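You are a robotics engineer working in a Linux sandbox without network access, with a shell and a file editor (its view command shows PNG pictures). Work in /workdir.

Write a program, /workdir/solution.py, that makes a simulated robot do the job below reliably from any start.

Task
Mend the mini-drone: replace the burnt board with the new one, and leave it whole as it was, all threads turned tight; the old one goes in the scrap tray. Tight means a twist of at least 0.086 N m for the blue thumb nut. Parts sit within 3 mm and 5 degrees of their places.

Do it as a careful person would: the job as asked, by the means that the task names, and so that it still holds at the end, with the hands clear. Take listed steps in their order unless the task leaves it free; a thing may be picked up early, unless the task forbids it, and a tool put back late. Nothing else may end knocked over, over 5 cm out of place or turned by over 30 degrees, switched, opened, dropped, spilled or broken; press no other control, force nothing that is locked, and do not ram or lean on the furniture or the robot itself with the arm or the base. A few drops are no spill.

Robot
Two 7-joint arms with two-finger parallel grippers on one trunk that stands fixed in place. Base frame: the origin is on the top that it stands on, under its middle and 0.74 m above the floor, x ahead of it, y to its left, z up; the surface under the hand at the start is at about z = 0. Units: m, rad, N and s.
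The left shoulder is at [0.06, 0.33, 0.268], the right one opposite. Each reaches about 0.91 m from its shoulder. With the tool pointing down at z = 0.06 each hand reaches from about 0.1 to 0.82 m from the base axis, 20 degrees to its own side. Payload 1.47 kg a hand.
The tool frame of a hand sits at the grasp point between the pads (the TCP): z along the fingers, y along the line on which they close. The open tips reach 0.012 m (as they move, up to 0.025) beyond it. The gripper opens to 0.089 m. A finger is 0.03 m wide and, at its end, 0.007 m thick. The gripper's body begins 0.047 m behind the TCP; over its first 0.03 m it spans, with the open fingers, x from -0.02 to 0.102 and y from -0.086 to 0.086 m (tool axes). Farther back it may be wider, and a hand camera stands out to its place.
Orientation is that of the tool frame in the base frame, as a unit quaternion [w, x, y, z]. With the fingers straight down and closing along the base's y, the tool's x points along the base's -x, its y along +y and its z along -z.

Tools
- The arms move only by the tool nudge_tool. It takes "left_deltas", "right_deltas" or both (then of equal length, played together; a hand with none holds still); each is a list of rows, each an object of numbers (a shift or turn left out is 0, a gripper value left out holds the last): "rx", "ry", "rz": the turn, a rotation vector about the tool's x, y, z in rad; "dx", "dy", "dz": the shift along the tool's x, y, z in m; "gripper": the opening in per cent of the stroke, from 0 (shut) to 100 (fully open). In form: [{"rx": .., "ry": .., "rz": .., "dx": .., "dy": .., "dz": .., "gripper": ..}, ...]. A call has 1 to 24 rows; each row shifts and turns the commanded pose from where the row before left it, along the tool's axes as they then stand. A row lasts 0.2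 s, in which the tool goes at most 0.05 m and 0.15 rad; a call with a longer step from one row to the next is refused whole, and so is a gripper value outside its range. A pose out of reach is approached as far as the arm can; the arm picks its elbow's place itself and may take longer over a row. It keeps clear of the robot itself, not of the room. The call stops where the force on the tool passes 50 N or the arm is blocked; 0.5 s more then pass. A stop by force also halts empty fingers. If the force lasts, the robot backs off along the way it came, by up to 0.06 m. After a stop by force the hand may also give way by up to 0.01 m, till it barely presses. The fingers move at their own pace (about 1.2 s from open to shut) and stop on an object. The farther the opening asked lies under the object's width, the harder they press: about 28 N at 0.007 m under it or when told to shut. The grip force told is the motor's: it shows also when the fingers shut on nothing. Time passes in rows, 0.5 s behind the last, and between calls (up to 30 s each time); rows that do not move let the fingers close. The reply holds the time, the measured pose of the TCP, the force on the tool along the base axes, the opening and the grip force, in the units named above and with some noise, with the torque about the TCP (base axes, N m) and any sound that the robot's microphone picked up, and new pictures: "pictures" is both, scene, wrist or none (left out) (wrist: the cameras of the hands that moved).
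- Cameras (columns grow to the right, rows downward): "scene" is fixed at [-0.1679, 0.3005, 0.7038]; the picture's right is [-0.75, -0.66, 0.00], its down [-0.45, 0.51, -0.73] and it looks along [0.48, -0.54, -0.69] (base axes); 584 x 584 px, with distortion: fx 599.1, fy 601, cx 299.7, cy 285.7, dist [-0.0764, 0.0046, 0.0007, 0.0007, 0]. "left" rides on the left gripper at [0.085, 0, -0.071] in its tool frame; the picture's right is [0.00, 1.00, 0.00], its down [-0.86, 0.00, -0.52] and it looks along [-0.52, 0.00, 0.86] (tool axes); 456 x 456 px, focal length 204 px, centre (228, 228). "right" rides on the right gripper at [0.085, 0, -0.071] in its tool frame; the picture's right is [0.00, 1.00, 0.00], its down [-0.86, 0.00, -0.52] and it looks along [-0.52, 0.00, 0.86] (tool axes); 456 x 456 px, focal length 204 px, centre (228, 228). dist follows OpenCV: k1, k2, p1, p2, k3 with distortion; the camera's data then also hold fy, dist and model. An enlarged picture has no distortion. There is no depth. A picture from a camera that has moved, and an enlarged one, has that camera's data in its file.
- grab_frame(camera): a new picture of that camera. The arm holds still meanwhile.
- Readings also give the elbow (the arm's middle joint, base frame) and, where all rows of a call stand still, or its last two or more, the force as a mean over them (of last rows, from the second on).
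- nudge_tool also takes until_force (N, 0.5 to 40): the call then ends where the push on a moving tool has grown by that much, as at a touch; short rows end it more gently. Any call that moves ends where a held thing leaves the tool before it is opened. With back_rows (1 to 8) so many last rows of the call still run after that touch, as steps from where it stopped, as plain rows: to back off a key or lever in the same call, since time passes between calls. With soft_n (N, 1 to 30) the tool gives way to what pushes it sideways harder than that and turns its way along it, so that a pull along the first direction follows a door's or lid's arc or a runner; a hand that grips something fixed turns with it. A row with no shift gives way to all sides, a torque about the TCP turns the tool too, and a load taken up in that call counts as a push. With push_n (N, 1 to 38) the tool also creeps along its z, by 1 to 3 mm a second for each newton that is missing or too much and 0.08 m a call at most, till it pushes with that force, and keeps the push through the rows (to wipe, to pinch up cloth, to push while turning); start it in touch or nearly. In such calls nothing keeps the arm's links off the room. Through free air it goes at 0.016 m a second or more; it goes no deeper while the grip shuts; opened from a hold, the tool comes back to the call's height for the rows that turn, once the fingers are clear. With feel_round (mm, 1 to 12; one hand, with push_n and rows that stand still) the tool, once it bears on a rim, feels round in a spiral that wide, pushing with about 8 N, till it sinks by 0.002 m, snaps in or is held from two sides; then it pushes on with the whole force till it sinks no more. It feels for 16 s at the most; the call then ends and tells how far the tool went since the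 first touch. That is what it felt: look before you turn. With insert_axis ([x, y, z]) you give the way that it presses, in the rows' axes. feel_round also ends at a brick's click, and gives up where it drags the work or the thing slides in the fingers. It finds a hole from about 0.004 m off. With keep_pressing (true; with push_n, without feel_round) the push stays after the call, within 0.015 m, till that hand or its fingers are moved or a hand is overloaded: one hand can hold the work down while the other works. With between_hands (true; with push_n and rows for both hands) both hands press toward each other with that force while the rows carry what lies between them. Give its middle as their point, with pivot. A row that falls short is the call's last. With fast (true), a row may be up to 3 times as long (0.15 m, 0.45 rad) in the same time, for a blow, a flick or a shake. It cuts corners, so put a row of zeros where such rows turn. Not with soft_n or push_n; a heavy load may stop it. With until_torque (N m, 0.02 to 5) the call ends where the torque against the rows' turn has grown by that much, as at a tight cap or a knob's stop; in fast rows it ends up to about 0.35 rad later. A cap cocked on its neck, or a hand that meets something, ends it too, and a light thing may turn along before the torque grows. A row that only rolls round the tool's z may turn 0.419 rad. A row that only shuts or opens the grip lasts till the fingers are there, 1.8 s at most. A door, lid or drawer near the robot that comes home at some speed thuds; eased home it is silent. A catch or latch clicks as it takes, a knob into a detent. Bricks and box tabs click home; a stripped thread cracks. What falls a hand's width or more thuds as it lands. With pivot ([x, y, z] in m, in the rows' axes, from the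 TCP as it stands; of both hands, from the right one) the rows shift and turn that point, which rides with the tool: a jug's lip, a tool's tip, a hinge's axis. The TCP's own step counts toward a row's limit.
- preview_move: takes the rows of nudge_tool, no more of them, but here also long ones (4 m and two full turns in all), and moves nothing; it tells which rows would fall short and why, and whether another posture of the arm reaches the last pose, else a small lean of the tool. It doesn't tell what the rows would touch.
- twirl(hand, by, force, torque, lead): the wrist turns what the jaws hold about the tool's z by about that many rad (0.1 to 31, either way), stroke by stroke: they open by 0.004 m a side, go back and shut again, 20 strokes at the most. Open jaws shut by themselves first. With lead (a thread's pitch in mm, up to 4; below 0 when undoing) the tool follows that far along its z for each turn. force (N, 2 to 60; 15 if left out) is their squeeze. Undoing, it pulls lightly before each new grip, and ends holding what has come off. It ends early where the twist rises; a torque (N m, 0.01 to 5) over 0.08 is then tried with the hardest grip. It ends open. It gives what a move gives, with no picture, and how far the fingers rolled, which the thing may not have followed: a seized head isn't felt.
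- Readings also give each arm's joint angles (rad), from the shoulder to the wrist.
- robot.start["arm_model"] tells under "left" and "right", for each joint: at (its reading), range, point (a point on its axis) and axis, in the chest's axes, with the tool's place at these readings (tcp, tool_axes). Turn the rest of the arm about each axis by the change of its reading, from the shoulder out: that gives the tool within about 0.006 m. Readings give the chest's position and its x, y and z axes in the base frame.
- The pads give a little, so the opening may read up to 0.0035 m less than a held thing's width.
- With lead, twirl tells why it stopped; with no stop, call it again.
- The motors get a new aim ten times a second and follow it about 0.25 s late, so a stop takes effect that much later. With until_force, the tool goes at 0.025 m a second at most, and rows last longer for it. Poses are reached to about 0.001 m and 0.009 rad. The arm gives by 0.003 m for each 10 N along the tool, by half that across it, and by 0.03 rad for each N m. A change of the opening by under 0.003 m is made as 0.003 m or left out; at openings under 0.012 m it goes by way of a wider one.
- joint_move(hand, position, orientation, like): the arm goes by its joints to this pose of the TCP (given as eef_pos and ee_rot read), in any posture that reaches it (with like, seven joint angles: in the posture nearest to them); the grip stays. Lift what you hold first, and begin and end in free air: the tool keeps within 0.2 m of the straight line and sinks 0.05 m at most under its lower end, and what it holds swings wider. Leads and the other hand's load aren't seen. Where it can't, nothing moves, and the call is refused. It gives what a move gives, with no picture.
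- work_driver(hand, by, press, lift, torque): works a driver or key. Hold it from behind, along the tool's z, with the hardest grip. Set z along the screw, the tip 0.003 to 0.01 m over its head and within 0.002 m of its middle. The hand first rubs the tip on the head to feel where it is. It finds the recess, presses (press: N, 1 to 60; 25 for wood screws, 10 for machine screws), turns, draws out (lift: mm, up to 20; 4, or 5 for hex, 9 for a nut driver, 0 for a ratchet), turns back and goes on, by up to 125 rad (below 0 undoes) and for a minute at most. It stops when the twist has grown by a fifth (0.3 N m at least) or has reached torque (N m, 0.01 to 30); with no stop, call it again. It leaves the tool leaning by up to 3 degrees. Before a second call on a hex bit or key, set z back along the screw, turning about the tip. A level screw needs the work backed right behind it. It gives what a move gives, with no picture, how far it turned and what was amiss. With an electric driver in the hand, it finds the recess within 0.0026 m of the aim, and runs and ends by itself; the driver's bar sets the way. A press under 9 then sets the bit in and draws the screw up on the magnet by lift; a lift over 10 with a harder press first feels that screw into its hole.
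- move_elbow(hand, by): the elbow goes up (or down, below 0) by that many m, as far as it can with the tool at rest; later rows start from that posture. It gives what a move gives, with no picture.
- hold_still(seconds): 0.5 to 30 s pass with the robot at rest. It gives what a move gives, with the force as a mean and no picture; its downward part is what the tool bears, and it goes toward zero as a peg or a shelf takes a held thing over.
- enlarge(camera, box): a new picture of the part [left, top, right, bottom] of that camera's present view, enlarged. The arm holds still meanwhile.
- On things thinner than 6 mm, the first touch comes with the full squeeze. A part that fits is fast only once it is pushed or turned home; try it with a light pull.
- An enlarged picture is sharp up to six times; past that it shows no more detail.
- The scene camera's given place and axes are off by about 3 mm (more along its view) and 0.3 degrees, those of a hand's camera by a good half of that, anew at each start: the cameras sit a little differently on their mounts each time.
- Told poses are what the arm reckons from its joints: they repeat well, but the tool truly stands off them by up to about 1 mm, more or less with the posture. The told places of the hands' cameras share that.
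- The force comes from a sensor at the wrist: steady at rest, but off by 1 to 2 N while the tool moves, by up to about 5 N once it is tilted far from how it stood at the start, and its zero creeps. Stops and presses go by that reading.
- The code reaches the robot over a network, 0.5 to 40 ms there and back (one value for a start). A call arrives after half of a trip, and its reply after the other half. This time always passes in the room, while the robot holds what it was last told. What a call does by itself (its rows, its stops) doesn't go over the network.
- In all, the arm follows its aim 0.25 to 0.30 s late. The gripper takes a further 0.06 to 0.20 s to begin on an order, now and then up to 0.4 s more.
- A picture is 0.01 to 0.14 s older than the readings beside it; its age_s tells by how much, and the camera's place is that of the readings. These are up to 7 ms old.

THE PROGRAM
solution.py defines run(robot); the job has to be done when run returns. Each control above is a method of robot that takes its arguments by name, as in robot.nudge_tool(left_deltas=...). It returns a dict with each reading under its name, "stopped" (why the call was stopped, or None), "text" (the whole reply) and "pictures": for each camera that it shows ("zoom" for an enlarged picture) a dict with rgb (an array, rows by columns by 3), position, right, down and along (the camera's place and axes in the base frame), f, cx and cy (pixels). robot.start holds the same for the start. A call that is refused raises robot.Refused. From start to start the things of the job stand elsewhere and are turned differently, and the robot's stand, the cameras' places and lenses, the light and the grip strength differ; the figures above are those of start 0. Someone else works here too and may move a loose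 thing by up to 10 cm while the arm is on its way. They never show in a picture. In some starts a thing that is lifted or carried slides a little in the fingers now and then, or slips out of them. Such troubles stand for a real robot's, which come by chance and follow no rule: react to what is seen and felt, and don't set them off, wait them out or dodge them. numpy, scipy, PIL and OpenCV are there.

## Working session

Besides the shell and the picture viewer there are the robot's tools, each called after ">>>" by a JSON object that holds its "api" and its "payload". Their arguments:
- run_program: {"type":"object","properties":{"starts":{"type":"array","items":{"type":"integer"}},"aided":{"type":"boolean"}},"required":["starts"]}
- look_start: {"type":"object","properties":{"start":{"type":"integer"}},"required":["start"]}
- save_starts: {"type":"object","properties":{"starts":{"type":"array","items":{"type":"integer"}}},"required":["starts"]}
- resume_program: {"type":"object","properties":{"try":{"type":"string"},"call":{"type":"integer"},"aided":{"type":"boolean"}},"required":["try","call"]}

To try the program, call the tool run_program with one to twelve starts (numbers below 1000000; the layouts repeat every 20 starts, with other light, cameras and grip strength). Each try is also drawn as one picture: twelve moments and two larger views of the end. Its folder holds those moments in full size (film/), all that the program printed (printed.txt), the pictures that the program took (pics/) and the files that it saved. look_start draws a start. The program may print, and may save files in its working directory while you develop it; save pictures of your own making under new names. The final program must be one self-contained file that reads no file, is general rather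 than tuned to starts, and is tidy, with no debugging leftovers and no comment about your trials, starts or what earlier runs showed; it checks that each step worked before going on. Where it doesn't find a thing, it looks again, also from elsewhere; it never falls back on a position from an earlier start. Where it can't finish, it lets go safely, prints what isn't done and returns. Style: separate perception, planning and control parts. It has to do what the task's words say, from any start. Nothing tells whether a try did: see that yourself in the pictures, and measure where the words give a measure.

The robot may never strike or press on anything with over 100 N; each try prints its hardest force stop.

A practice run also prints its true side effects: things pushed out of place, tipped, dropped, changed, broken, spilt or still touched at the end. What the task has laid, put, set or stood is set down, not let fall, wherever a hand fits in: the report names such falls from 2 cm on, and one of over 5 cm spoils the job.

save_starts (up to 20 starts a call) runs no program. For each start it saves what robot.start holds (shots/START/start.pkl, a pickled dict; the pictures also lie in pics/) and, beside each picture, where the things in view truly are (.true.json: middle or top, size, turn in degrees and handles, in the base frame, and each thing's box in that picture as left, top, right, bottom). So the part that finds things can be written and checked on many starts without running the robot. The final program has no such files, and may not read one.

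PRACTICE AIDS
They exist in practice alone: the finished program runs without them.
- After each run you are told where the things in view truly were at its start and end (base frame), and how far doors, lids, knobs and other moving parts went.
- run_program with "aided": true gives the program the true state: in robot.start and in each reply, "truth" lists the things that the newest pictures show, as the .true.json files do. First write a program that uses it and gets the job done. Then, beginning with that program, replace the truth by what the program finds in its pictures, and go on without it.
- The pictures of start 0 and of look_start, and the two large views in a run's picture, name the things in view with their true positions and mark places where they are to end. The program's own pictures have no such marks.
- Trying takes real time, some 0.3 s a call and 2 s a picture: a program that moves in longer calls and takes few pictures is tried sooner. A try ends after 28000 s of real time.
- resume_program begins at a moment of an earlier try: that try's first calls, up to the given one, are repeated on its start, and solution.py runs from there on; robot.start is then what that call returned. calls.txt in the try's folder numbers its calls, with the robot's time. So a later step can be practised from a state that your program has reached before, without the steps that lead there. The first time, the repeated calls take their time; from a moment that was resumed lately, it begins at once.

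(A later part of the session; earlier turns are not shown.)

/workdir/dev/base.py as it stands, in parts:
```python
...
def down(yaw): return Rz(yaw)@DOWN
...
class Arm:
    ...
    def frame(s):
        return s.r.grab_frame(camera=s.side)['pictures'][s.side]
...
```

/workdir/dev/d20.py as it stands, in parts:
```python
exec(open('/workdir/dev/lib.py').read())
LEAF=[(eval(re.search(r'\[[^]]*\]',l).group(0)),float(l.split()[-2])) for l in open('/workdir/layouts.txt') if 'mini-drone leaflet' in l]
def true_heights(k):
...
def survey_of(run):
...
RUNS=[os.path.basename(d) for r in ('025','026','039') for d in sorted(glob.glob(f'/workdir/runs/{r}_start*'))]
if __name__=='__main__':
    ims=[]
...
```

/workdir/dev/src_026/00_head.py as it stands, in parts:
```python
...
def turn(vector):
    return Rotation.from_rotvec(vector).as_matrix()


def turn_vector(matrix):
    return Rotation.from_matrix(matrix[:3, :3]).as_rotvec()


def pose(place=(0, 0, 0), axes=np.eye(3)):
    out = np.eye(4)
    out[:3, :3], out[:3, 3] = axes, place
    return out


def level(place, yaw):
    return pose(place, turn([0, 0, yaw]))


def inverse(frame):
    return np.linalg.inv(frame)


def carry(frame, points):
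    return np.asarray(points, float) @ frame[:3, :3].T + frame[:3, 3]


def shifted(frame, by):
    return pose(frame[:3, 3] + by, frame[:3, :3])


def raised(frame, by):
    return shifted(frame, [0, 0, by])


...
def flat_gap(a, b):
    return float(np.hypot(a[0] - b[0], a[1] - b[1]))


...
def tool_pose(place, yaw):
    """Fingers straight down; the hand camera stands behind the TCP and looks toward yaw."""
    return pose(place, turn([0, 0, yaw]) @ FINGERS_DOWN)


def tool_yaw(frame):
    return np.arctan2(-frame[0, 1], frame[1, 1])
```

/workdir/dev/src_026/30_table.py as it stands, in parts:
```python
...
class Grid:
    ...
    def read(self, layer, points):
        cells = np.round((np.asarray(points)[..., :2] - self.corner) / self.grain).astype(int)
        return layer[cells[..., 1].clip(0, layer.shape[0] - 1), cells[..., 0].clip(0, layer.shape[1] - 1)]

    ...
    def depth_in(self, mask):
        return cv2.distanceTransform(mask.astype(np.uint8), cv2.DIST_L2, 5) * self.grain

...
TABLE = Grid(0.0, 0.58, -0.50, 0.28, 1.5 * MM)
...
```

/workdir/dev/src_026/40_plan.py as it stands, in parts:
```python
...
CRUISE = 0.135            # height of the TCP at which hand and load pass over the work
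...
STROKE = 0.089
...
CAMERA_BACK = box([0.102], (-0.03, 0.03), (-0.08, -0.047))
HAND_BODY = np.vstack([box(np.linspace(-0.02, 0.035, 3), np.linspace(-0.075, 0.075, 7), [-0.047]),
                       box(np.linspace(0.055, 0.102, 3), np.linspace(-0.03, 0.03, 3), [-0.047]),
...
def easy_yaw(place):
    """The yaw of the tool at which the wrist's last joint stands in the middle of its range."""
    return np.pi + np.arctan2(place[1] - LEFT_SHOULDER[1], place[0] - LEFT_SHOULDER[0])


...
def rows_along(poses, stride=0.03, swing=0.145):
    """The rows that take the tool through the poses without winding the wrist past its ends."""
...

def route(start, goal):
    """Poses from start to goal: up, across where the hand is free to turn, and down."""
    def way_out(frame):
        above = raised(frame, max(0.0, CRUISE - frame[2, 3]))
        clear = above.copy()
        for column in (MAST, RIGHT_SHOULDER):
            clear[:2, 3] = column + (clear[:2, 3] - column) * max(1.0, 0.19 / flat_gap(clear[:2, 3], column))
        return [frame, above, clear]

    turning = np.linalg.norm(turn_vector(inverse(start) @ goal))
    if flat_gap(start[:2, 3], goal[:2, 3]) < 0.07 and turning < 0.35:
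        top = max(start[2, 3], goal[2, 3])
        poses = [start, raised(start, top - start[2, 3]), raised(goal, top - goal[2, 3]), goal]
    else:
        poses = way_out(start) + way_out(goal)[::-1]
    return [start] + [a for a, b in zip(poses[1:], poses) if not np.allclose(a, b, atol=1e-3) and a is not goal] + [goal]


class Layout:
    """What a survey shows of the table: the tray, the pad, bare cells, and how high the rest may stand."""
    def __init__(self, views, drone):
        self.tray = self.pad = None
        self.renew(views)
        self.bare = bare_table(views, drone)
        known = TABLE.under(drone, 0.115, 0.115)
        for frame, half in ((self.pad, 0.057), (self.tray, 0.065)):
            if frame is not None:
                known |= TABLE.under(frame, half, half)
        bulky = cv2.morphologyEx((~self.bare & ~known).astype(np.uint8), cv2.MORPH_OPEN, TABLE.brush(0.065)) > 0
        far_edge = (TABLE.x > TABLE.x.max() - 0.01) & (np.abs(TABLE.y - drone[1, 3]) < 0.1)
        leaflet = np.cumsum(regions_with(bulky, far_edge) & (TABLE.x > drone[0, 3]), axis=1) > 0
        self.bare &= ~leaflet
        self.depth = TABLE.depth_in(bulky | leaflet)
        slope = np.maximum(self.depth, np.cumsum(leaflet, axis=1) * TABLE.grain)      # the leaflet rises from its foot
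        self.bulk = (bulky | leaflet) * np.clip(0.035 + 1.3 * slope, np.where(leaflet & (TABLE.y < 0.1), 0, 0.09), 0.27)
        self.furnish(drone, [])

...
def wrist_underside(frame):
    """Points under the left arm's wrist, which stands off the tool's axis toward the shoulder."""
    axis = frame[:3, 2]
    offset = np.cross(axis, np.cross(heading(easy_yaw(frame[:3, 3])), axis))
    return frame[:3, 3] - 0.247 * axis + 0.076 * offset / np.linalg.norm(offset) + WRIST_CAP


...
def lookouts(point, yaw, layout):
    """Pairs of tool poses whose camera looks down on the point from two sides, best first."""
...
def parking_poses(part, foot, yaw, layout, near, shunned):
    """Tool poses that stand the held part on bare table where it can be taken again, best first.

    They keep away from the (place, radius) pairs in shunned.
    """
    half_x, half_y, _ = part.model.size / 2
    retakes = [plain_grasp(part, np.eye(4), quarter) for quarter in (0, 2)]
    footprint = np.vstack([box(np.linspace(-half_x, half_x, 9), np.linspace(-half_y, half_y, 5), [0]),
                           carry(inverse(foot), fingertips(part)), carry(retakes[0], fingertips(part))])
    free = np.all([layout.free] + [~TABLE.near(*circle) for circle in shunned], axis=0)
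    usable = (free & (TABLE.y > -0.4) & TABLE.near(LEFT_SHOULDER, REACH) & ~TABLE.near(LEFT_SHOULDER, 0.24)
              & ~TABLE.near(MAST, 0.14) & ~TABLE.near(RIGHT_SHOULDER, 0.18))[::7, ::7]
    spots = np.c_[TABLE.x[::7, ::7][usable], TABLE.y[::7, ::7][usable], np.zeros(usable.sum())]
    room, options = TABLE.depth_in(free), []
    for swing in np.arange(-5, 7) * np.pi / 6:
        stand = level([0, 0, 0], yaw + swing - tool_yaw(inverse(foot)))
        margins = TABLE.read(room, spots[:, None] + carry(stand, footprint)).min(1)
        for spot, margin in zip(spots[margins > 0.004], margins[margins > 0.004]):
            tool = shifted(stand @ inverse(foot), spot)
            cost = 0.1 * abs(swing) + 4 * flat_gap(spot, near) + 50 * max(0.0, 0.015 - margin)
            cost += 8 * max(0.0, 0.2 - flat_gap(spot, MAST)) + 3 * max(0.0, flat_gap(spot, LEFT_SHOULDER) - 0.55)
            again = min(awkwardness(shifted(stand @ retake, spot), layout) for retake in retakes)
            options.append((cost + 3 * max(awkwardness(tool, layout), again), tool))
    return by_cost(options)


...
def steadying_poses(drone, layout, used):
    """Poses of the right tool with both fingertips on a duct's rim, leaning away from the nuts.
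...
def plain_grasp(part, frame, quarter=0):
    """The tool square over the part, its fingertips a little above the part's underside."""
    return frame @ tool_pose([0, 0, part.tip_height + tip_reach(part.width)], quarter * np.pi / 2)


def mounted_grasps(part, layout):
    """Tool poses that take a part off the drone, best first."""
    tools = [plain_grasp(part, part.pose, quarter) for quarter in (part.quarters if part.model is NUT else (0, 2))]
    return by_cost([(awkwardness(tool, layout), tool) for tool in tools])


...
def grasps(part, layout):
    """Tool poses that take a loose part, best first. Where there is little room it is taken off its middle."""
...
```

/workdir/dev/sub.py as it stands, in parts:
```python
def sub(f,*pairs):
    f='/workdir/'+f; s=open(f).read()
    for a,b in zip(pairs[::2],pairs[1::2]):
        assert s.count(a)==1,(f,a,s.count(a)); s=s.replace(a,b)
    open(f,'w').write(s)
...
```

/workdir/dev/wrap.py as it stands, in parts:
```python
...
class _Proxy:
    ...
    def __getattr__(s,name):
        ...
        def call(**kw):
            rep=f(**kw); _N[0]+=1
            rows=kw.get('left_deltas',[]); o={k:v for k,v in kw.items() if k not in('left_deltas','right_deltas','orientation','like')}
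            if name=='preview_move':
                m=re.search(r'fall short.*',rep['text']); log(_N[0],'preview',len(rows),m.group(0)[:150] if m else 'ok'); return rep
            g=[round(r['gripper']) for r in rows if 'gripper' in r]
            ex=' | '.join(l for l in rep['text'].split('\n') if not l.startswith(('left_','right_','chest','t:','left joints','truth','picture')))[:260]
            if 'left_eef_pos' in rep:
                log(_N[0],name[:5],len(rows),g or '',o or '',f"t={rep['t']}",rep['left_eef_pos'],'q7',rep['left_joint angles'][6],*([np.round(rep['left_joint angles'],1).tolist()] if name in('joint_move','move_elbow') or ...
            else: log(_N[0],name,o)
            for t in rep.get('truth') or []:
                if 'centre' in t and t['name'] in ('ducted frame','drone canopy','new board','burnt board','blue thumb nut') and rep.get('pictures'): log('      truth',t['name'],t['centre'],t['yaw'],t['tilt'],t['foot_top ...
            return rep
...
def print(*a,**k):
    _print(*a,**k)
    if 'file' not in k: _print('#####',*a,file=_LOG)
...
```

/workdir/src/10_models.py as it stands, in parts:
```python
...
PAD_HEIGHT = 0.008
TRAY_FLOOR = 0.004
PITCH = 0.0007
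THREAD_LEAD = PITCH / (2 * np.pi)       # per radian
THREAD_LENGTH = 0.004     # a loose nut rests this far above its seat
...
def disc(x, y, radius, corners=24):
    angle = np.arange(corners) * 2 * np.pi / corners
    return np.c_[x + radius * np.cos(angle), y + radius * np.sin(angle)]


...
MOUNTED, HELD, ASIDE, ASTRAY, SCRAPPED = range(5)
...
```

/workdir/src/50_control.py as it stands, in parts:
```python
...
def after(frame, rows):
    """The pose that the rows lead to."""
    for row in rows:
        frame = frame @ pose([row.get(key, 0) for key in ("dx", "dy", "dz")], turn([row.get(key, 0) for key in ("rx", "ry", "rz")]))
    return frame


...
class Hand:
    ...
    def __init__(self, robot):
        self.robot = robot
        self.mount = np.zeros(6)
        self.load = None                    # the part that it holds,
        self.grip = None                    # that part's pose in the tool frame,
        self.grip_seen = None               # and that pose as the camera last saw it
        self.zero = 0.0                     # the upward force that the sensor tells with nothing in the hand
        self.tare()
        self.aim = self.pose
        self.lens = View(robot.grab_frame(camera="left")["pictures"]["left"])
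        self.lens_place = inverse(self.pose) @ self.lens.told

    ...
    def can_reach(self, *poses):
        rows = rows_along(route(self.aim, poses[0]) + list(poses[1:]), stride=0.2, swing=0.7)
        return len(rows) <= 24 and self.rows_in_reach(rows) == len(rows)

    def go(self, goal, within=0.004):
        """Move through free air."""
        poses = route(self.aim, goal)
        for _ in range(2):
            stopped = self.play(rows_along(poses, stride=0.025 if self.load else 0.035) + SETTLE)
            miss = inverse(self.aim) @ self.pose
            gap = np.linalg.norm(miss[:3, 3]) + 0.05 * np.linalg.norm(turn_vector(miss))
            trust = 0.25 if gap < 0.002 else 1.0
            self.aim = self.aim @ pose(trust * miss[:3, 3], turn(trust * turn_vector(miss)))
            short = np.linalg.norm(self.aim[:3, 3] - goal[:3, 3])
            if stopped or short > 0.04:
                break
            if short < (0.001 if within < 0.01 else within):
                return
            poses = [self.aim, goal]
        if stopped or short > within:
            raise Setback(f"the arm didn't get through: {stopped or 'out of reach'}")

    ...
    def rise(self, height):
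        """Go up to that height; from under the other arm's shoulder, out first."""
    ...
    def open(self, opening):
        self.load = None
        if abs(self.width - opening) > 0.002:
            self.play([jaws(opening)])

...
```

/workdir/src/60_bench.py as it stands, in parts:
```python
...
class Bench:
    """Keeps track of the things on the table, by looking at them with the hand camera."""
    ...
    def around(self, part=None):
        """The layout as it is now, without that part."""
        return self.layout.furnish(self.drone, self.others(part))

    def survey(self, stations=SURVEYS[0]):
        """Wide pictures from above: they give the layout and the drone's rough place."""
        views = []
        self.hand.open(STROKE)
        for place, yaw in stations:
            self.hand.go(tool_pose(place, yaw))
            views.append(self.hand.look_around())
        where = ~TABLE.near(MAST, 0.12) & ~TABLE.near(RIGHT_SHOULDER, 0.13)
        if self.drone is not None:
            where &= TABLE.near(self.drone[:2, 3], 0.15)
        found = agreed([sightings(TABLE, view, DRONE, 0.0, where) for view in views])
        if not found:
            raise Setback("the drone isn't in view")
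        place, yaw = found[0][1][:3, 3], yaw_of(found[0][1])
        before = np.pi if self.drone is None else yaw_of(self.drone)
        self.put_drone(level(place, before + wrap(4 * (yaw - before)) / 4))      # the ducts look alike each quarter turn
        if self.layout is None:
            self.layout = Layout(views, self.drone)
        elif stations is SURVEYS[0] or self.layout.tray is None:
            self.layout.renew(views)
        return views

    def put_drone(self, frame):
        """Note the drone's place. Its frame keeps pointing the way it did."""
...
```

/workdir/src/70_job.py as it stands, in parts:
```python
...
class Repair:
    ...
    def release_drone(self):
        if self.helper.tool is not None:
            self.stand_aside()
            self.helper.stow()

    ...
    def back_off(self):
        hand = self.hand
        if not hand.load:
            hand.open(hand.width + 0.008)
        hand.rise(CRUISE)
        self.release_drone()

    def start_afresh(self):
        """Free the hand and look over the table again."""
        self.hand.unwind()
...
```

View /workdir/view/a.png

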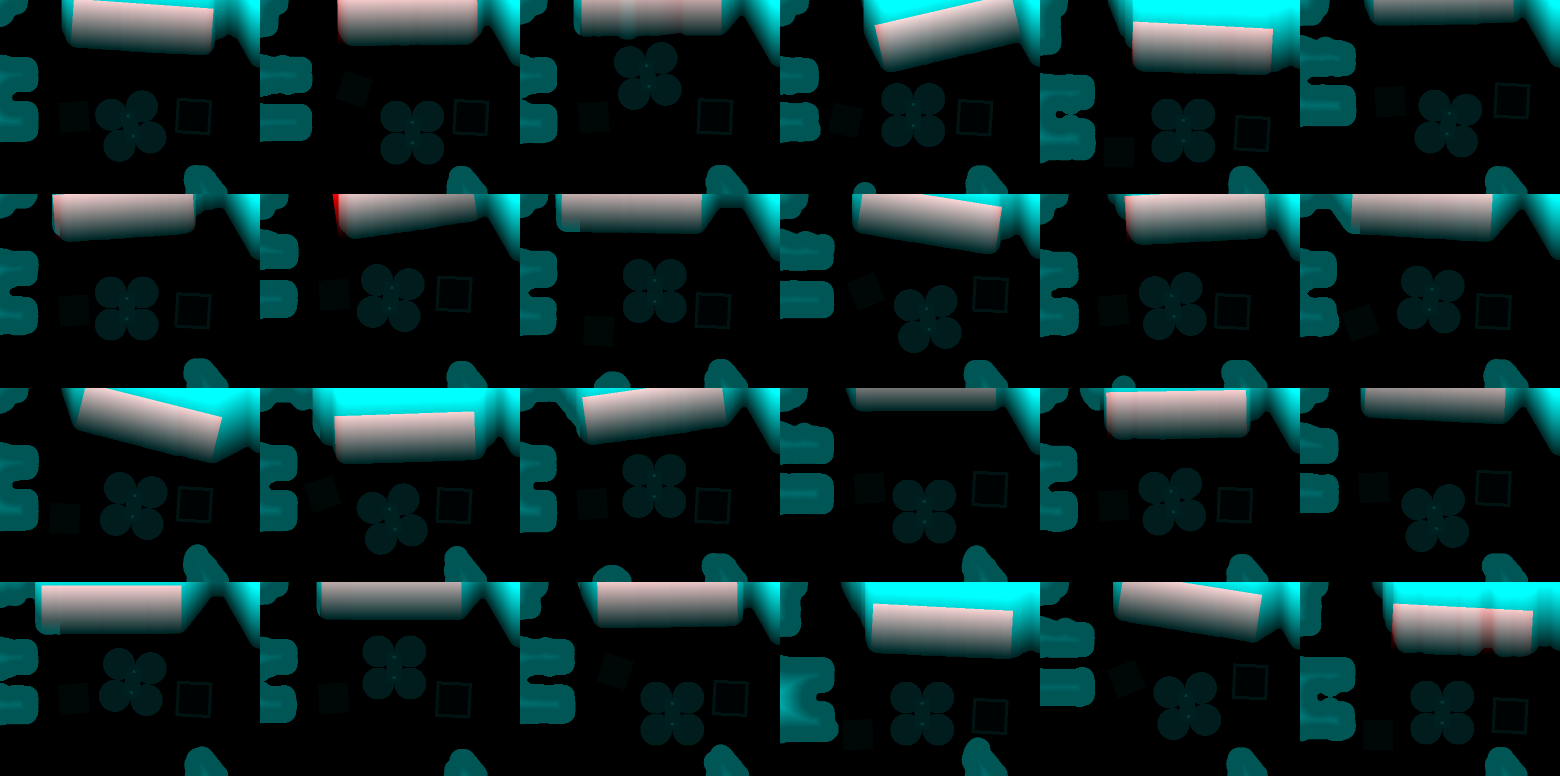

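```bash
cd /workdir; cat dev/sub.py; cat > dev/ed.py <<'E'
from sub import *
sub('40_plan.py','''def route(start, goal):
    """Poses from start to goal: up, across where the hand is free to turn, and down."""
    def way_out(frame):
        above = raised(frame, max(0.0, CRUISE - frame[2, 3]))
''','''def headroom(places, heights):
    """The height of the TCP at which the hand is free to turn at each of the places, among things that high."""
    return np.maximum(CRUISE, TABLE.read(heights, places[:, None, :2] + CAMERA_SWEEP).max(1) - 0.035)


def route(start, goal, heights):
    """Poses from start to goal: up, across where the hand is free to turn, and down."""
    def way_out(frame):
        above = raised(frame, max(0.0, cruise - frame[2, 3]))
''')
sub('40_plan.py','''    turning = np.linalg.norm(turn_vector(inverse(start) @ goal))
''','''    cruise = headroom(np.linspace(start[:3, 3], goal[:3, 3], 20), heights).max()
    turning = np.linalg.norm(turn_vector(inverse(start) @ goal))
''')
sub('40_plan.py','''HAND_BODY = ''','''CAMERA_SWEEP = disc(0, 0, 0.11)
HAND_BODY = ''')
sub('40_plan.py','''        slope = np.maximum(self.depth, np.cumsum(leaflet, axis=1) * TABLE.grain)      # the leaflet rises from its foot
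        self.bulk = (bulky | leaflet) * np.clip(0.035 + 1.3 * slope, np.where(leaflet & (TABLE.y < 0.1), 0, 0.09), 0.27)
''','''        rise = np.minimum(0.03 + LEAFLET_SLOPE * TABLE.grain * np.cumsum(leaflet, axis=1), LEAFLET_HEIGHT)
        self.leaflet = cv2.dilate(leaflet * rise, np.ones((round(0.05 / TABLE.grain), 1), np.uint8))
        unknown = np.clip(0.035 + 1.3 * self.depth, np.where(leaflet & (TABLE.y < 0.1), 0, 0.09), LEAFLET_HEIGHT)
        self.bulk = np.maximum(self.leaflet, (bulky | leaflet) * unknown)
''')
sub('40_plan.py','''    room, options = TABLE.depth_in(free), []
    for swing in np.arange(-5, 7) * np.pi / 6:
        stand = level([0, 0, 0], yaw + swing - tool_yaw(inverse(foot)))
        margins = TABLE.read(room, spots[:, None] + carry(stand, footprint)).min(1)
        for spot, margin in zip(spots[margins > 0.004], margins[margins > 0.004]):
            tool = shifted(stand @ inverse(foot), spot)
            cost = 0.1 * abs(swing) + 4 * flat_gap(spot, near) + 50 * max(0.0, 0.015 - margin)
''','''    room, climbs, options = TABLE.depth_in(free), headroom(spots, layout.leaflet) - CRUISE, []
    for swing in np.arange(-5, 7) * np.pi / 6:
        stand = level([0, 0, 0], yaw + swing - tool_yaw(inverse(foot)))
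        margins = TABLE.read(room, spots[:, None] + carry(stand, footprint)).min(1)
        for spot, margin, climb in itertools.compress(zip(spots, margins, climbs), margins > 0.004):
            tool = shifted(stand @ inverse(foot), spot)
            cost = 0.1 * abs(swing) + 4 * flat_gap(spot, near) + 50 * max(0.0, 0.015 - margin) + 8 * climb
''')
sub('10_models.py','''TRAY_FLOOR = 0.004
''','''TRAY_FLOOR = 0.004
LEAFLET_SLOPE, LEAFLET_HEIGHT = 1.9, 0.27       # it stands behind the drone and leans back
''')
sub('50_control.py','''        self.zero = 0.0 ''','''        self.obstacles = np.zeros(TABLE.x.shape)        # heights of what stands taller than the work
        self.zero = 0.0 ''')
sub('50_control.py','route(self.aim, poses[0])','route(self.aim, poses[0], self.obstacles)')
sub('50_control.py','route(self.aim, goal)','route(self.aim, goal, self.obstacles)')
sub('60_bench.py','''            self.layout = Layout(views, self.drone)
''','''            self.layout = Layout(views, self.drone)
            self.hand.obstacles = self.layout.leaflet
''')
sub('70_job.py','''        hand.rise(CRUISE)
        self.release_drone()
''','''        hand.rise(CRUISE)
        self.release_drone()
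        if not hand.load:
            hand.open(STROKE)
''')
E
cd dev && python ed.py; cd ..; python dev/d20.py | paste - -
```

```text
def sub(f,*pairs):
    f='/workdir/'+f; s=open(f).read()
    for a,b in zip(pairs[::2],pairs[1::2]):
        assert s.count(a)==1,(f,a,s.count(a)); s=s.replace(a,b)
    open(f,'w').write(s)
def between(f,a,b,new):
    f='/workdir/'+f; s=open(f).read(); i=s.index(a); j=s.index(b,i) if b else len(s)
    open(f,'w').write(s[:i]+new+s[j:])
025_start20 under by 70 at 0.55 -0.36 area>15mm cm2 196 over 12	025_start21 under by 259 at 0.58 0.05 area>15mm cm2 191 over 9
025_start22 under by 41 at 0.58 -0.2 area>15mm cm2 91 over 8	025_start23 under by 110 at 0.5 -0.0 area>15mm cm2 116 over 20
025_start24 under by 107 at 0.43 0.0 area>15mm cm2 166 over 12	025_start25 under by 5 at 0.58 0.06 area>15mm cm2 0 over 21
025_start26 under by 97 at 0.58 0.12 area>15mm cm2 156 over 12	025_start27 under by 260 at 0.58 0.06 area>15mm cm2 84 over 12
025_start28 under by 36 at 0.58 -0.27 area>15mm cm2 76 over 13	025_start29 under by 42 at 0.54 -0.36 area>15mm cm2 128 over 16
025_start30 under by 138 at 0.57 0.03 area>15mm cm2 138 over 17	025_start31 under by 45 at 0.58 -0.3 area>15mm cm2 123 over 15
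026_start32 under by 41 at 0.5 -0.36 area>15mm cm2 155 over 14	026_start33 under by 86 at 0.5 0.06 area>15mm cm2 187 over 14
026_start34 under by 63 at 0.55 0.09 area>15mm cm2 129 over 17	026_start35 under by 4 at 0.58 0.05 area>15mm cm2 0 over 17
026_start36 under by 84 at 0.57 0.08 area>15mm cm2 221 over 10	026_start37 under by 27 at 0.58 -0.34 area>15mm cm2 13 over 13
026_start38 under by 48 at 0.57 -0.26 area>15mm cm2 190 over 13	026_start39 under by 29 at 0.58 0.09 area>15mm cm2 35 over 16
026_start41 under by 52 at 0.58 0.05 area>15mm cm2 176 over 11	026_start44 under by 42 at 0.5 -0.36 area>15mm cm2 144 over 16
026_start49 under by 41 at 0.58 -0.15 area>15mm cm2 148 over 14	026_start64 under by 104 at 0.51 -0.0 area>15mm cm2 207 over 8
039_start103 under by 180 at 0.5 -0.0 area>15mm cm2 170 over 13	039_start112 under by 37 at 0.5 -0.36 area>15mm cm2 109 over 21
039_start113 under by 88 at 0.5 0.06 area>15mm cm2 178 over 15	Traceback (most recent call last):
  File "/workdir/dev/ed.py", line 2, in <module>
    sub('40_plan.py','''def route(start, goal):
    ~~~^^^^^^^^^^^^^^^^^^^^^^^^^^^^^^^^^^^^^^^^
        """Poses from start to goal: up, across where the hand is free to turn, and down."""
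        ^^^^^^^^^^^^^^^^^^^^^^^^^^^^^^^^^^^^^^^^^^^^^^^^^^^^^^^^^^^^^^^^^^^^^^^^^^^^^^^^^^^^
    ...<10 lines>...
            above = raised(frame, max(0.0, cruise - frame[2, 3]))
            ^^^^^^^^^^^^^^^^^^^^^^^^^^^^^^^^^^^^^^^^^^^^^^^^^^^^^
    ''')
    ^^^^
  File "/workdir/dev/sub.py", line 2, in sub
    f='/workdir/'+f; s=open(f).read()
                       ~~~~^^^
FileNotFoundError: [Errno 2] No such file or directory: '/workdir/40_plan.py'
```

View /workdir/view/a.png

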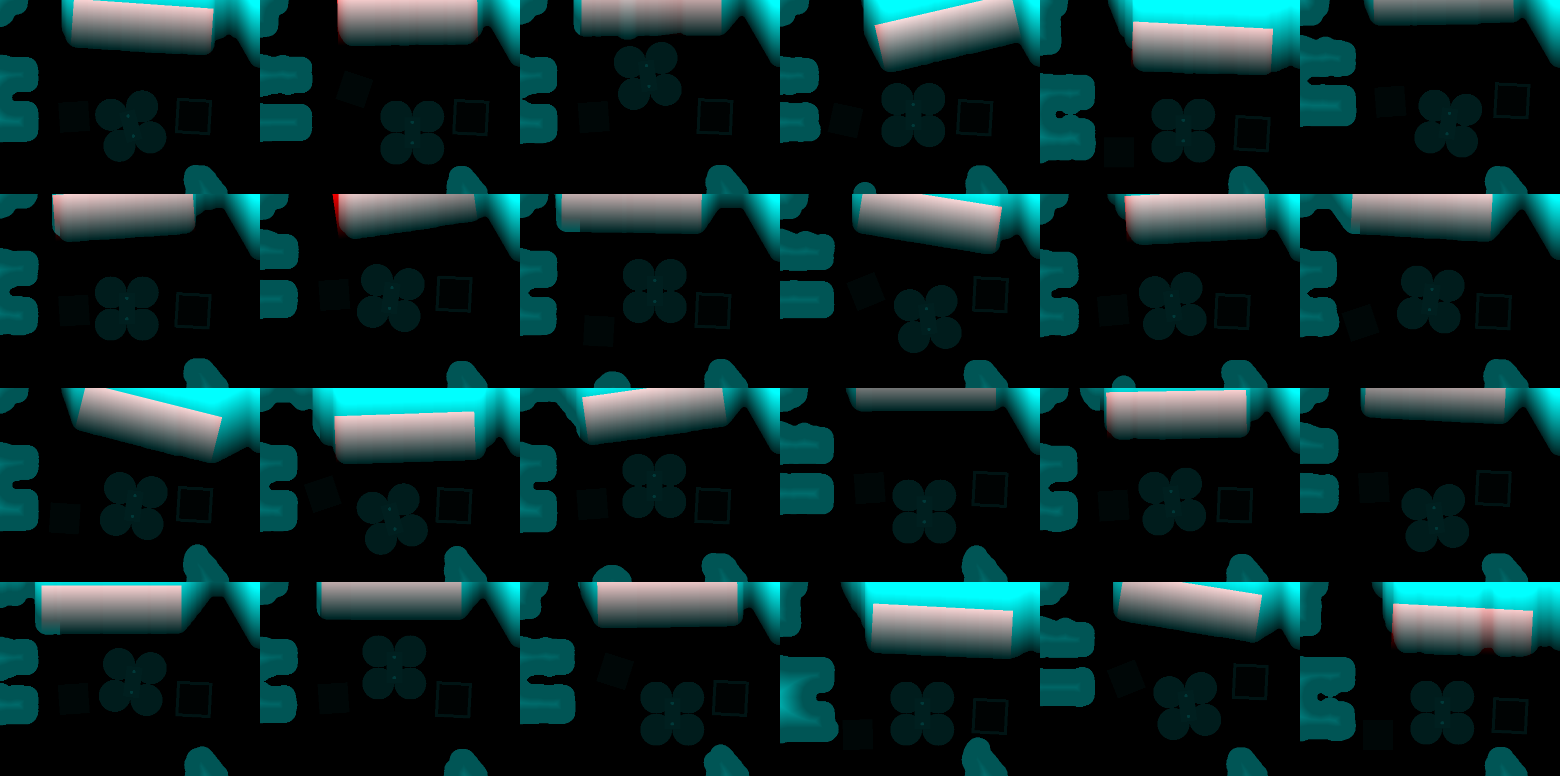

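```bash
cd /workdir; cp -r src dev/src_039; sed -i "s/^sub('\([0-9]\)/sub('src\/\1/" dev/ed.py; cd dev && python ed.py; cd ..; python dev/d20.py | cut -c1-70 | paste - - -
cat > dev/d21.py <<'E'
import sys
exec(open('/workdir/dev/d20.py').read().split("if __name__")[0])
if len(sys.argv)>1:
    for _f in sorted(glob.glob(f'/workdir/dev/{sys.argv[1]}/*.py')): exec(open(_f).read())
def gap(points,k):
    (x,y,_),yaw=LEAF[k%20]
    F=level([x,y,0],np.radians(yaw+90))@pose([-0.0965,0,0],turn([0,np.radians(90-62),0]))
    p=carry(inverse(F),points)
    d=np.c_[p[:,0],np.maximum(abs(p[:,1])-0.21,0),np.maximum(p[:,2]-0.3,0)]
    return (np.linalg.norm(d,axis=1)*np.where((d[:,1:]==0).all(1)&(p[:,0]>0),-1,1)).min()
BODY=np.vstack([HAND_BODY,CAMERA_BACK])
NEW=[(eval(re.search(r'\[[^]]*\]',l).group(0)),float(l.split()[-2])) for l in open('/workdir/layouts.txt') if 'new board' in l]
def path_gap(poses,k,lay):
    g=1
    for a,b in zip(poses,poses[1:]):
        r=route(a,b,lay.leaflet) if hasattr(lay,'leaflet') else route(a,b)
        f=a
        for row in rows_along(r):
            f=after(f,[row]); g=min(g,gap(np.vstack([carry(f,BODY),wrist_underside(f)]),k))
    return round(g*1e3)
for run in RUNS:
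    k=int(run.split('start')[1]); views,drone=survey_of(run)
    b=Bench(None); b.layout=lay=Layout(views,drone); b.put_drone(drone)
    home=tool_pose(drone[:3,3]+[0,0,0.11],easy_yaw(drone[:3,3])); out=[]
    for part in (*b.nuts,b.canopy):
        L=b.around(part); t=mounted_grasps(part,L)[0]; foot=inverse(plain_grasp(part,np.eye(4))); sh=[]
        if part is not b.canopy:
            sh=[(q[:2,3],0.065) for q in parking_poses(b.canopy,inverse(plain_grasp(b.canopy,np.eye(4))),tool_yaw(t),L,drone[:2,3],[])[:1]]
        ps=parking_poses(part,foot,tool_yaw(t),L,drone[:2,3],sh)
        if not ps: out.append('NONE'); continue
        part.pose=ps[0]@foot; part.state=ASIDE; L=b.around(part)
        lk=lookouts(part.middle,tool_yaw(home),L); gr=grasps(part,L)
        out.append(f"{(part.pose[:2,3]*100).round().astype(int).tolist()} n{len(ps)},{len(lk)},{len(gr)} g{path_gap([t,ps[0],home,*lk[0],gr[0],home],k,lay)}")
    (x,y,z),yw=NEW[k%20]; nb=b.new_board; nb.pose=level([x,y,z-0.005],np.radians(yw-90)); L=b.around(nb)
    lk=lookouts(nb.middle,tool_yaw(home),L); gr=grasps(nb,L)
    st=steadying_poses(drone,b.around(),[])
    print(run[4:],' | '.join(out),f"| board n{len(lk)},{len(gr)} g{path_gap([home,*lk[0],gr[0],home],k,lay) if lk and gr else None} | hold n{len(st)} g{round(1e3*gap(carry(st[0],BODY),k))}")
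E
(python dev/d21.py src_039 > /tmp/old.txt &  python dev/d21.py > /tmp/new.txt; wait); echo OLD; cat /tmp/old.txt; echo NEW; cat /tmp/new.txt
```

```text
025_start20 under by 0 at 0.0 -0.5 area>15mm cm2 0 over 43	025_start21 under by 8 at 0.45 0.04 area>15mm cm2 0 over 37	025_start22 under by 6 at 0.48 -0.19 area>15mm cm2 0 over 33
025_start23 under by 0 at 0.0 -0.5 area>15mm cm2 0 over 61	025_start24 under by 0 at 0.0 -0.5 area>15mm cm2 0 over 43	025_start25 under by 0 at 0.0 -0.5 area>15mm cm2 0 over 47
025_start26 under by 2 at 0.44 0.11 area>15mm cm2 0 over 43	025_start27 under by 31 at 0.58 0.06 area>15mm cm2 3 over 47	025_start28 under by 0 at 0.0 -0.5 area>15mm cm2 0 over 41
025_start29 under by 0 at 0.0 -0.5 area>15mm cm2 0 over 52	025_start30 under by 0 at 0.0 -0.5 area>15mm cm2 0 over 50	025_start31 under by 0 at 0.0 -0.5 area>15mm cm2 0 over 44
026_start32 under by 0 at 0.0 -0.5 area>15mm cm2 0 over 52	026_start33 under by 0 at 0.0 -0.5 area>15mm cm2 0 over 43	026_start34 under by 0 at 0.0 -0.5 area>15mm cm2 0 over 51
026_start35 under by 0 at 0.0 -0.5 area>15mm cm2 0 over 39	026_start36 under by 4 at 0.43 0.08 area>15mm cm2 0 over 37	026_start37 under by 0 at 0.0 -0.5 area>15mm cm2 0 over 42
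026_start38 under by 0 at 0.0 -0.5 area>15mm cm2 0 over 40	026_start39 under by 0 at 0.0 -0.5 area>15mm cm2 0 over 44	026_start41 under by 0 at 0.0 -0.5 area>15mm cm2 0 over 37
026_start44 under by 0 at 0.0 -0.5 area>15mm cm2 0 over 46	026_start49 under by 0 at 0.0 -0.5 area>15mm cm2 0 over 48	026_start64 under by 11 at 0.37 -0.28 area>15mm cm2 0 over 42
039_start103 under by 85 at 0.5 -0.0 area>15mm cm2 7 over 53	039_start112 under by 0 at 0.0 -0.5 area>15mm cm2 0 over 62	039_start113 under by 0 at 0.0 -0.5 area>15mm cm2 0 over 45
OLD
start20 [36, -14] n2738,24,54 g25 | [34, -21] n2526,24,55 g40 | [35, 0] n1309,24,8 g32 | board n24,18 g60 | hold n67 g67
start21 [20, -3] n3803,24,56 g169 | [20, 3] n3402,24,56 g169 | [35, -14] n1887,24,7 g51 | board n24,19 g134 | hold n63 g103
start22 [20, -10] n2941,24,51 g118 | [20, -5] n2602,24,49 g64 | [37, 7] n1544,24,14 g35 | board n24,19 g123 | hold n53 g13
start23 [34, -25] n2460,21,48 g32 | [42, 12] n1876,24,162 g9 | [33, 4] n1071,24,14 g27 | board n24,19 g139 | hold n60 g58
start24 [30, -5] n2884,24,49 g23 | [27, -28] n2684,21,53 g40 | [23, 1] n1787,24,7 g92 | board n7,0 gNone | hold n65 g19
start25 [19, -2] n3639,21,166 g250 | [35, -23] n3431,24,54 g109 | [37, -9] n2227,24,42 g77 | board n24,15 g76 | hold n65 g144
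start26 [38, -16] n2646,24,53 g25 | [35, -22] n2120,22,165 g56 | [36, 4] n1015,24,14 g22 | board n24,16 g39 | hold n72 g98
start27 [39, -1] n2834,24,53 g16 | [40, -20] n2594,24,49 g30 | [17, 6] n932,21,7 g141 | board n24,60 g189 | hold n72 g95
start28 [14, -14] n2508,24,56 g172 | [26, 9] n2220,24,149 g118 | [33, 4] n1281,24,14 g71 | board n21,18 g158 | hold n72 g55
start29 [19, -2] n2438,21,56 g186 | [36, -21] n2174,24,162 g25 | [36, -10] n1042,24,8 g29 | board n21,45 g216 | hold n66 g59
start30 [33, -25] n3227,21,165 g74 | [38, -22] n2995,24,162 g26 | [37, 0] n1787,24,11 g22 | board n21,53 g190 | hold n71 g59
start31 [23, 3] n2128,21,168 g165 | [37, -24] n2112,21,53 g26 | [32, 5] n1341,24,42 g75 | board n23,60 g182 | hold n72 g67
start32 [37, -12] n2480,24,159 g34 | [37, -7] n2332,24,159 g46 | [32, 3] n1965,24,42 g59 | board n24,57 g145 | hold n69 g34
start33 [29, 0] n1114,24,52 g22 | [32, -5] n900,24,54 g41 | [16, 5] n383,21,14 g117 | board n23,42 g-4 | hold n65 g32
start34 [33, 3] n1587,24,150 g42 | [34, -27] n1428,21,54 g75 | [12, -12] n509,24,14 g105 | board n24,16 g0 | hold n60 g51
start35 [36, -16] n3728,24,165 g92 | [19, -1] n3642,21,56 g248 | [40, -4] n2213,24,14 g47 | board n24,20 g71 | hold n67 g153
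start36 [33, -25] n2223,21,165 g60 | [39, -11] n1985,24,46 g18 | [35, 5] n989,24,13 g32 | board n21,19 g184 | hold n71 g49
start37 [19, 1] n3476,23,168 g232 | [34, -17] n3334,24,168 g94 | [35, -7] n2449,24,7 g82 | board n21,60 g256 | hold n66 g117
start38 [13, -13] n1267,24,55 g147 | [36, -26] n944,21,53 g27 | [35, 4] n531,24,40 g21 | board n24,19 g77 | hold n60 g49
NEW
start20 [36, -14] n2209,24,54 g25 | [34, -21] n2032,24,53 g40 | [35, 0] n1124,24,8 g32 | board n24,17 g60 | hold n67 g67
start21 [20, -3] n3283,24,56 g169 | [20, 3] n2875,24,56 g169 | [35, -14] n1653,24,7 g51 | board n24,19 g134 | hold n63 g103
start22 [20, -10] n2697,24,51 g118 | [20, -5] n2358,24,49 g64 | [37, 7] n1436,24,14 g35 | board n24,19 g123 | hold n52 g97
start23 [34, -25] n1900,20,46 g32 | [41, 11] n1568,22,53 g19 | [34, 6] n792,23,14 g34 | board n24,19 g139 | hold n55 g58
start24 [27, -28] n2035,21,53 g40 | [32, -6] n1795,22,45 g35 | [23, 1] n1445,24,7 g92 | board n2,0 gNone | hold n65 g34
start25 [19, -2] n3227,21,166 g250 | [35, -23] n3019,24,54 g109 | [37, -9] n2135,24,42 g77 | board n24,15 g76 | hold n65 g144
start26 [38, -16] n2114,24,53 g25 | [35, -22] n1770,22,165 g56 | [35, 5] n941,24,14 g30 | board n22,14 g30 | hold n72 g98
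start27 [38, 0] n2280,24,53 g24 | [40, -20] n2096,24,47 g30 | [17, 6] n766,21,7 g141 | board n24,60 g189 | hold n72 g95
start28 [14, -14] n2165,24,56 g172 | [26, 9] n1877,24,149 g118 | [33, 4] n1256,24,14 g71 | board n21,18 g158 | hold n72 g55
start29 [19, -2] n1979,21,56 g186 | [19, 4] n1709,24,168 g174 | [36, -9] n909,24,7 g30 | board n21,45 g216 | hold n66 g59
start30 [33, -25] n2518,21,165 g74 | [37, -22] n2286,24,50 g31 | [36, 3] n1492,24,12 g30 | board n21,53 g190 | hold n71 g59
start31 [23, 3] n1664,21,168 g165 | [37, -24] n1648,20,50 g26 | [32, 5] n1290,24,42 g75 | board n23,60 g182 | hold n72 g67
start32 [37, -10] n1747,22,144 g39 | [28, 12] n1639,24,141 g119 | [32, 3] n1520,24,42 g59 | board n24,54 g147 | hold n69 g34
start33 [28, 1] n600,24,54 g28 | [32, -5] n467,22,48 g41 | [16, 5] n320,21,14 g117 | board n21,30 g11 | hold n61 g32
start34 [33, 3] n1219,24,147 g42 | [34, -27] n1067,21,54 g75 | [12, -12] n451,24,14 g105 | board n22,12 g0 | hold n56 g51
start35 [36, -16] n3278,24,165 g92 | [19, -1] n3229,21,56 g248 | [40, -4] n2122,24,14 g47 | board n24,20 g71 | hold n67 g153
start36 [33, -25] n1748,21,165 g60 | [39, -11] n1510,22,148 g40 | [35, 5] n823,24,13 g32 | board n21,19 g184 | hold n71 g49
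start37 [19, 1] n2986,23,168 g232 | [34, -17] n2844,24,168 g94 | [35, -7] n2368,24,7 g82 | board n21,60 g256 | hold n66 g117
start38 [13, -13] n1127,24,55 g147 | [36, -26] n804,21,51 g27 | [35, 5] n513,24,14 g35 | board n24,19 g77 | hold n57 g49Traceback (most recent call last):
  File "/workdir/dev/d21.py", line 34, in <module>
    (x,y,z),yw=NEW[k%20]; nb=b.new_board; nb.pose=level([x,y,z-0.005],np.radians(yw-90)); L=b.around(nb)
               ~~~^^^^^^
IndexError: list index out of range
Traceback (most recent call last):
  File "/workdir/dev/d21.py", line 34, in <module>
    (x,y,z),yw=NEW[k%20]; nb=b.new_board; nb.pose=level([x,y,z-0.005],np.radians(yw-90)); L=b.around(nb)
               ~~~^^^^^^
IndexError: list index out of range
```

```bash
cd /workdir; python - <<'E'
from dev.sub import *
sub('dev/d21.py',"""NEW=[(eval(re.search(r'\\[[^]]*\\]',l).group(0)),float(l.split()[-2])) for l in open('/workdir/layouts.txt') if 'new board' in l]""",
"""NEW={}
for l in open('/workdir/layouts.txt'):
    if l.startswith('=='): kk=int(l.split()[1])
    if 'new board' in l: NEW[kk]=(eval(re.search(r'\\[[^]]*\\]',l).group(0)),float(l.split()[-2]))
""","NEW[k%20]","NEW.get(k%20,NEW[0])","print(run[4:],' | '.join(out),","print(run[4:],' '.join(o.split()[-1] for o in out),round(x,2),round(y,2),")
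E
(python dev/d21.py src_039 > /tmp/old.txt &  python dev/d21.py > /tmp/new.txt; wait); paste /tmp/old.txt /tmp/new.txt | cut -c1-200
```

```text
start20 g25 g40 g32 0.35 -0.09 | board n24,18 g60 | hold n67 g67	start20 g25 g40 g32 0.35 -0.09 | board n24,17 g60 | hold n67 g67
start21 g169 g169 g51 0.26 0.02 | board n24,19 g134 | hold n63 g103	start21 g169 g169 g51 0.26 0.02 | board n24,19 g134 | hold n63 g103
start22 g118 g64 g35 0.18 -0.17 | board n24,19 g123 | hold n53 g13	start22 g118 g64 g35 0.18 -0.17 | board n24,19 g123 | hold n52 g97
start23 g32 g9 g27 0.35 -0.09 | board n23,11 g29 | hold n60 g58	start23 g32 g19 g34 0.35 -0.09 | board n21,9 g29 | hold n55 g58
start24 g23 g40 g92 0.07 0.04 | board n22,18 g164 | hold n65 g19	start24 g40 g35 g92 0.07 0.04 | board n22,18 g164 | hold n65 g34
start25 g250 g109 g77 0.46 -0.17 | board n24,17 g52 | hold n65 g144	start25 g250 g109 g77 0.46 -0.17 | board n24,15 g52 | hold n65 g144
start26 g25 g56 g22 0.37 -0.1 | board n24,15 g55 | hold n72 g98	start26 g25 g56 g30 0.37 -0.1 | board n24,14 g55 | hold n72 g98
start27 g16 g30 g141 0.4 0.06 | board n24,20 g21 | hold n72 g95	start27 g24 g30 g141 0.4 0.06 | board n23,19 g33 | hold n72 g95
start28 g172 g118 g71 0.15 0.02 | board n24,60 g172 | hold n72 g55	start28 g172 g118 g71 0.15 0.02 | board n24,60 g172 | hold n72 g55
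start29 g186 g25 g29 0.25 -0.0 | board n24,16 g150 | hold n66 g59	start29 g186 g174 g30 0.25 -0.0 | board n24,16 g150 | hold n66 g59
start30 g74 g26 g22 0.1 0.06 | board n24,42 g190 | hold n71 g59	start30 g74 g31 g30 0.1 0.06 | board n24,42 g190 | hold n71 g59
start31 g165 g26 g75 0.14 0.11 | board n21,48 g182 | hold n72 g67	start31 g165 g26 g75 0.14 0.11 | board n21,48 g182 | hold n72 g67
start32 g34 g46 g59 0.22 0.06 | board n24,60 g173 | hold n69 g34	start32 g39 g119 g59 0.22 0.06 | board n24,60 g173 | hold n69 g34
start33 g22 g41 g117 0.27 0.14 | board n24,54 g70 | hold n65 g32	start33 g28 g41 g117 0.27 0.14 | board n24,54 g70 | hold n61 g32
start34 g42 g75 g105 0.35 0.07 | board n24,49 g1 | hold n60 g51	start34 g42 g75 g105 0.35 0.07 | board n23,48 g25 | hold n56 g51
start35 g92 g248 g47 0.4 -0.12 | board n24,20 g64 | hold n67 g153	start35 g92 g248 g47 0.4 -0.12 | board n24,20 g64 | hold n67 g153
start36 g60 g18 g32 0.38 -0.04 | board n24,19 g48 | hold n71 g49	start36 g60 g40 g32 0.38 -0.04 | board n22,17 g48 | hold n71 g49
start37 g232 g94 g82 0.16 0.08 | board n22,20 g239 | hold n66 g117	start37 g232 g94 g82 0.16 0.08 | board n22,20 g239 | hold n66 g117
start38 g147 g27 g21 0.13 -0.0 | board n24,60 g147 | hold n60 g49	start38 g147 g27 g35 0.13 -0.0 | board n24,60 g147 | hold n57 g49
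start39 g36 g55 g104 0.32 0.03 | board n24,20 g107 | hold n59 g32	start39 g36 g55 g104 0.32 0.03 | board n24,20 g107 | hold n55 g32
start41 g169 g169 g51 0.26 0.02 | board n24,19 g134 | hold n63 g100	start41 g169 g169 g51 0.26 0.02 | board n24,19 g134 | hold n63 g100
start44 g40 g23 g62 0.07 0.04 | board n22,18 g165 | hold n63 g37	start44 g40 g34 g62 0.07 0.04 | board n22,18 g165 | hold n63 g37
start49 g197 g26 g30 0.25 -0.0 | board n24,16 g150 | hold n67 g56	start49 g197 g28 g30 0.25 -0.0 | board n24,16 g150 | hold n67 g56
start64 g19 g23 g62 0.07 0.04 | board n22,18 g164 | hold n66 g19	start64 g40 g35 g62 0.07 0.04 | board n22,18 g164 | hold n66 g19
start103 g30 g2 g10 0.35 -0.09 | board n24,12 g28 | hold n62 g55	start103 g30 g6 g27 0.35 -0.09 | board n22,10 g28 | hold n57 g55
start112 g28 g28 g70 0.22 0.06 | board n24,60 g173 | hold n72 g34	start112 g46 g40 g70 0.22 0.06 | board n24,60 g173 | hold n68 g34
start113 g22 g41 g117 0.27 0.14 | board n24,57 g70 | hold n66 g30	start113 g33 g42 g117 0.27 0.14 | board n24,57 g70 | hold n60 g30
```

```bash
cd /workdir; python - <<'E'
from dev.sub import *
sub('src/40_plan.py',"0.03 + LEAFLET_SLOPE","0.02 + LEAFLET_SLOPE","round(0.05 / TABLE.grain)","round(0.09 / TABLE.grain)")
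E
(python dev/d20.py | awk '{print $1,$4,$10,$12}' | paste - - - - - > /tmp/old.txt &  python dev/d21.py > /tmp/new.txt; wait); cat /tmp/old.txt; paste - - < /tmp/new.txt | cut -c1-200
```

```text
025_start20 0 0 35	025_start21 0 0 28	025_start22 0 0 26	025_start23 0 0 59	025_start24 0 0 34
025_start25 0 0 38	025_start26 0 0 35	025_start27 1 0 42	025_start28 0 0 31	025_start29 0 0 48
025_start30 0 0 42	025_start31 0 0 36	026_start32 0 0 52	026_start33 0 0 34	026_start34 0 0 46
026_start35 0 0 29	026_start36 0 0 28	026_start37 0 0 34	026_start38 0 0 30	026_start39 0 0 34
026_start41 0 0 27	026_start44 0 0 38	026_start49 0 0 44	026_start64 0 0 33	039_start103 20 0 51
039_start112 0 0 62	039_start113 0 0 37			
start20 g25 g40 g32 0.35 -0.09 | board n24,17 g60 | hold n67 g67	start21 g169 g169 g51 0.26 0.02 | board n24,19 g134 | hold n63 g103
start22 g118 g64 g35 0.18 -0.17 | board n24,19 g123 | hold n52 g13	start23 g36 g57 g45 0.35 -0.09 | board n21,9 g29 | hold n55 g58
start24 g40 g24 g92 0.07 0.04 | board n22,18 g164 | hold n65 g19	start25 g250 g109 g77 0.46 -0.17 | board n24,16 g52 | hold n65 g144
start26 g25 g56 g22 0.37 -0.1 | board n24,14 g55 | hold n72 g98	start27 g24 g30 g141 0.4 0.06 | board n23,19 g33 | hold n72 g95
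start28 g172 g118 g71 0.15 0.02 | board n24,60 g172 | hold n72 g55	start29 g186 g174 g29 0.25 -0.0 | board n24,16 g150 | hold n66 g59
start30 g74 g28 g30 0.1 0.06 | board n24,42 g190 | hold n71 g59	start31 g165 g26 g75 0.14 0.11 | board n21,48 g182 | hold n72 g67
start32 g39 g119 g59 0.22 0.06 | board n24,60 g173 | hold n69 g34	start33 g19 g41 g117 0.27 0.14 | board n24,54 g70 | hold n62 g32
start34 g42 g75 g105 0.35 0.07 | board n23,48 g1 | hold n56 g51	start35 g92 g248 g47 0.4 -0.12 | board n24,20 g64 | hold n67 g153
start36 g60 g19 g32 0.38 -0.04 | board n22,17 g48 | hold n71 g49	start37 g232 g94 g82 0.16 0.08 | board n22,20 g239 | hold n66 g117
start38 g147 g27 g21 0.13 -0.0 | board n24,60 g147 | hold n57 g49	start39 g36 g55 g104 0.32 0.03 | board n24,20 g107 | hold n56 g32
start41 g169 g169 g51 0.26 0.02 | board n24,19 g134 | hold n63 g100	start44 g40 g24 g62 0.07 0.04 | board n22,18 g165 | hold n63 g37
start49 g197 g26 g30 0.25 -0.0 | board n24,16 g150 | hold n67 g56	start64 g19 g23 g62 0.07 0.04 | board n22,18 g164 | hold n66 g19
start103 g30 g12 g27 0.35 -0.09 | board n22,10 g28 | hold n57 g55	start112 g46 g40 g70 0.22 0.06 | board n24,60 g173 | hold n68 g34
start113 g22 g41 g117 0.27 0.14 | board n24,57 g70 | hold n62 g30	
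```

```bash
cd /workdir; python - <<'E'
from dev.sub import *
sub('src/40_plan.py',"0.02 + LEAFLET_SLOPE","0.03 + LEAFLET_SLOPE")
E
python dev/d21.py | paste - - | cut -c1-200
```

```text
start20 g25 g40 g32 0.35 -0.09 | board n24,17 g60 | hold n67 g67	start21 g169 g169 g51 0.26 0.02 | board n24,19 g134 | hold n63 g103
start22 g118 g64 g35 0.18 -0.17 | board n24,19 g123 | hold n52 g97	start23 g36 g57 g45 0.35 -0.09 | board n20,9 g29 | hold n55 g58
start24 g40 g35 g92 0.07 0.04 | board n22,18 g164 | hold n65 g34	start25 g250 g109 g77 0.46 -0.17 | board n24,15 g52 | hold n65 g144
start26 g37 g56 g30 0.37 -0.1 | board n24,14 g55 | hold n72 g98	start27 g24 g30 g141 0.4 0.06 | board n23,19 g33 | hold n72 g95
start28 g172 g118 g71 0.15 0.02 | board n24,60 g172 | hold n72 g55	start29 g186 g174 g32 0.25 -0.0 | board n24,16 g150 | hold n66 g59
start30 g74 g31 g30 0.1 0.06 | board n24,42 g190 | hold n71 g59	start31 g165 g26 g75 0.14 0.11 | board n21,48 g182 | hold n72 g67
start32 g43 g119 g59 0.22 0.06 | board n24,60 g173 | hold n66 g34	start33 g28 g41 g117 0.27 0.14 | board n24,54 g70 | hold n61 g32
start34 g42 g75 g105 0.35 0.07 | board n23,48 g25 | hold n56 g51	start35 g92 g248 g47 0.4 -0.12 | board n24,20 g64 | hold n67 g153
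start36 g60 g40 g32 0.38 -0.04 | board n22,17 g48 | hold n71 g49	start37 g232 g94 g82 0.16 0.08 | board n22,20 g239 | hold n66 g117
start38 g147 g27 g35 0.13 -0.0 | board n24,60 g147 | hold n56 g49	start39 g36 g55 g104 0.32 0.03 | board n24,20 g107 | hold n55 g32
start41 g169 g169 g51 0.26 0.02 | board n24,19 g134 | hold n63 g100	start44 g40 g34 g62 0.07 0.04 | board n22,18 g165 | hold n63 g37
start49 g197 g172 g30 0.25 -0.0 | board n24,16 g150 | hold n67 g56	start64 g40 g35 g62 0.07 0.04 | board n22,18 g164 | hold n66 g34
start103 g36 g13 g37 0.35 -0.09 | board n22,10 g28 | hold n56 g55	start112 g48 g40 g70 0.22 0.06 | board n24,60 g173 | hold n64 g34
start113 g33 g42 g117 0.27 0.14 | board n24,57 g70 | hold n60 g30	
```

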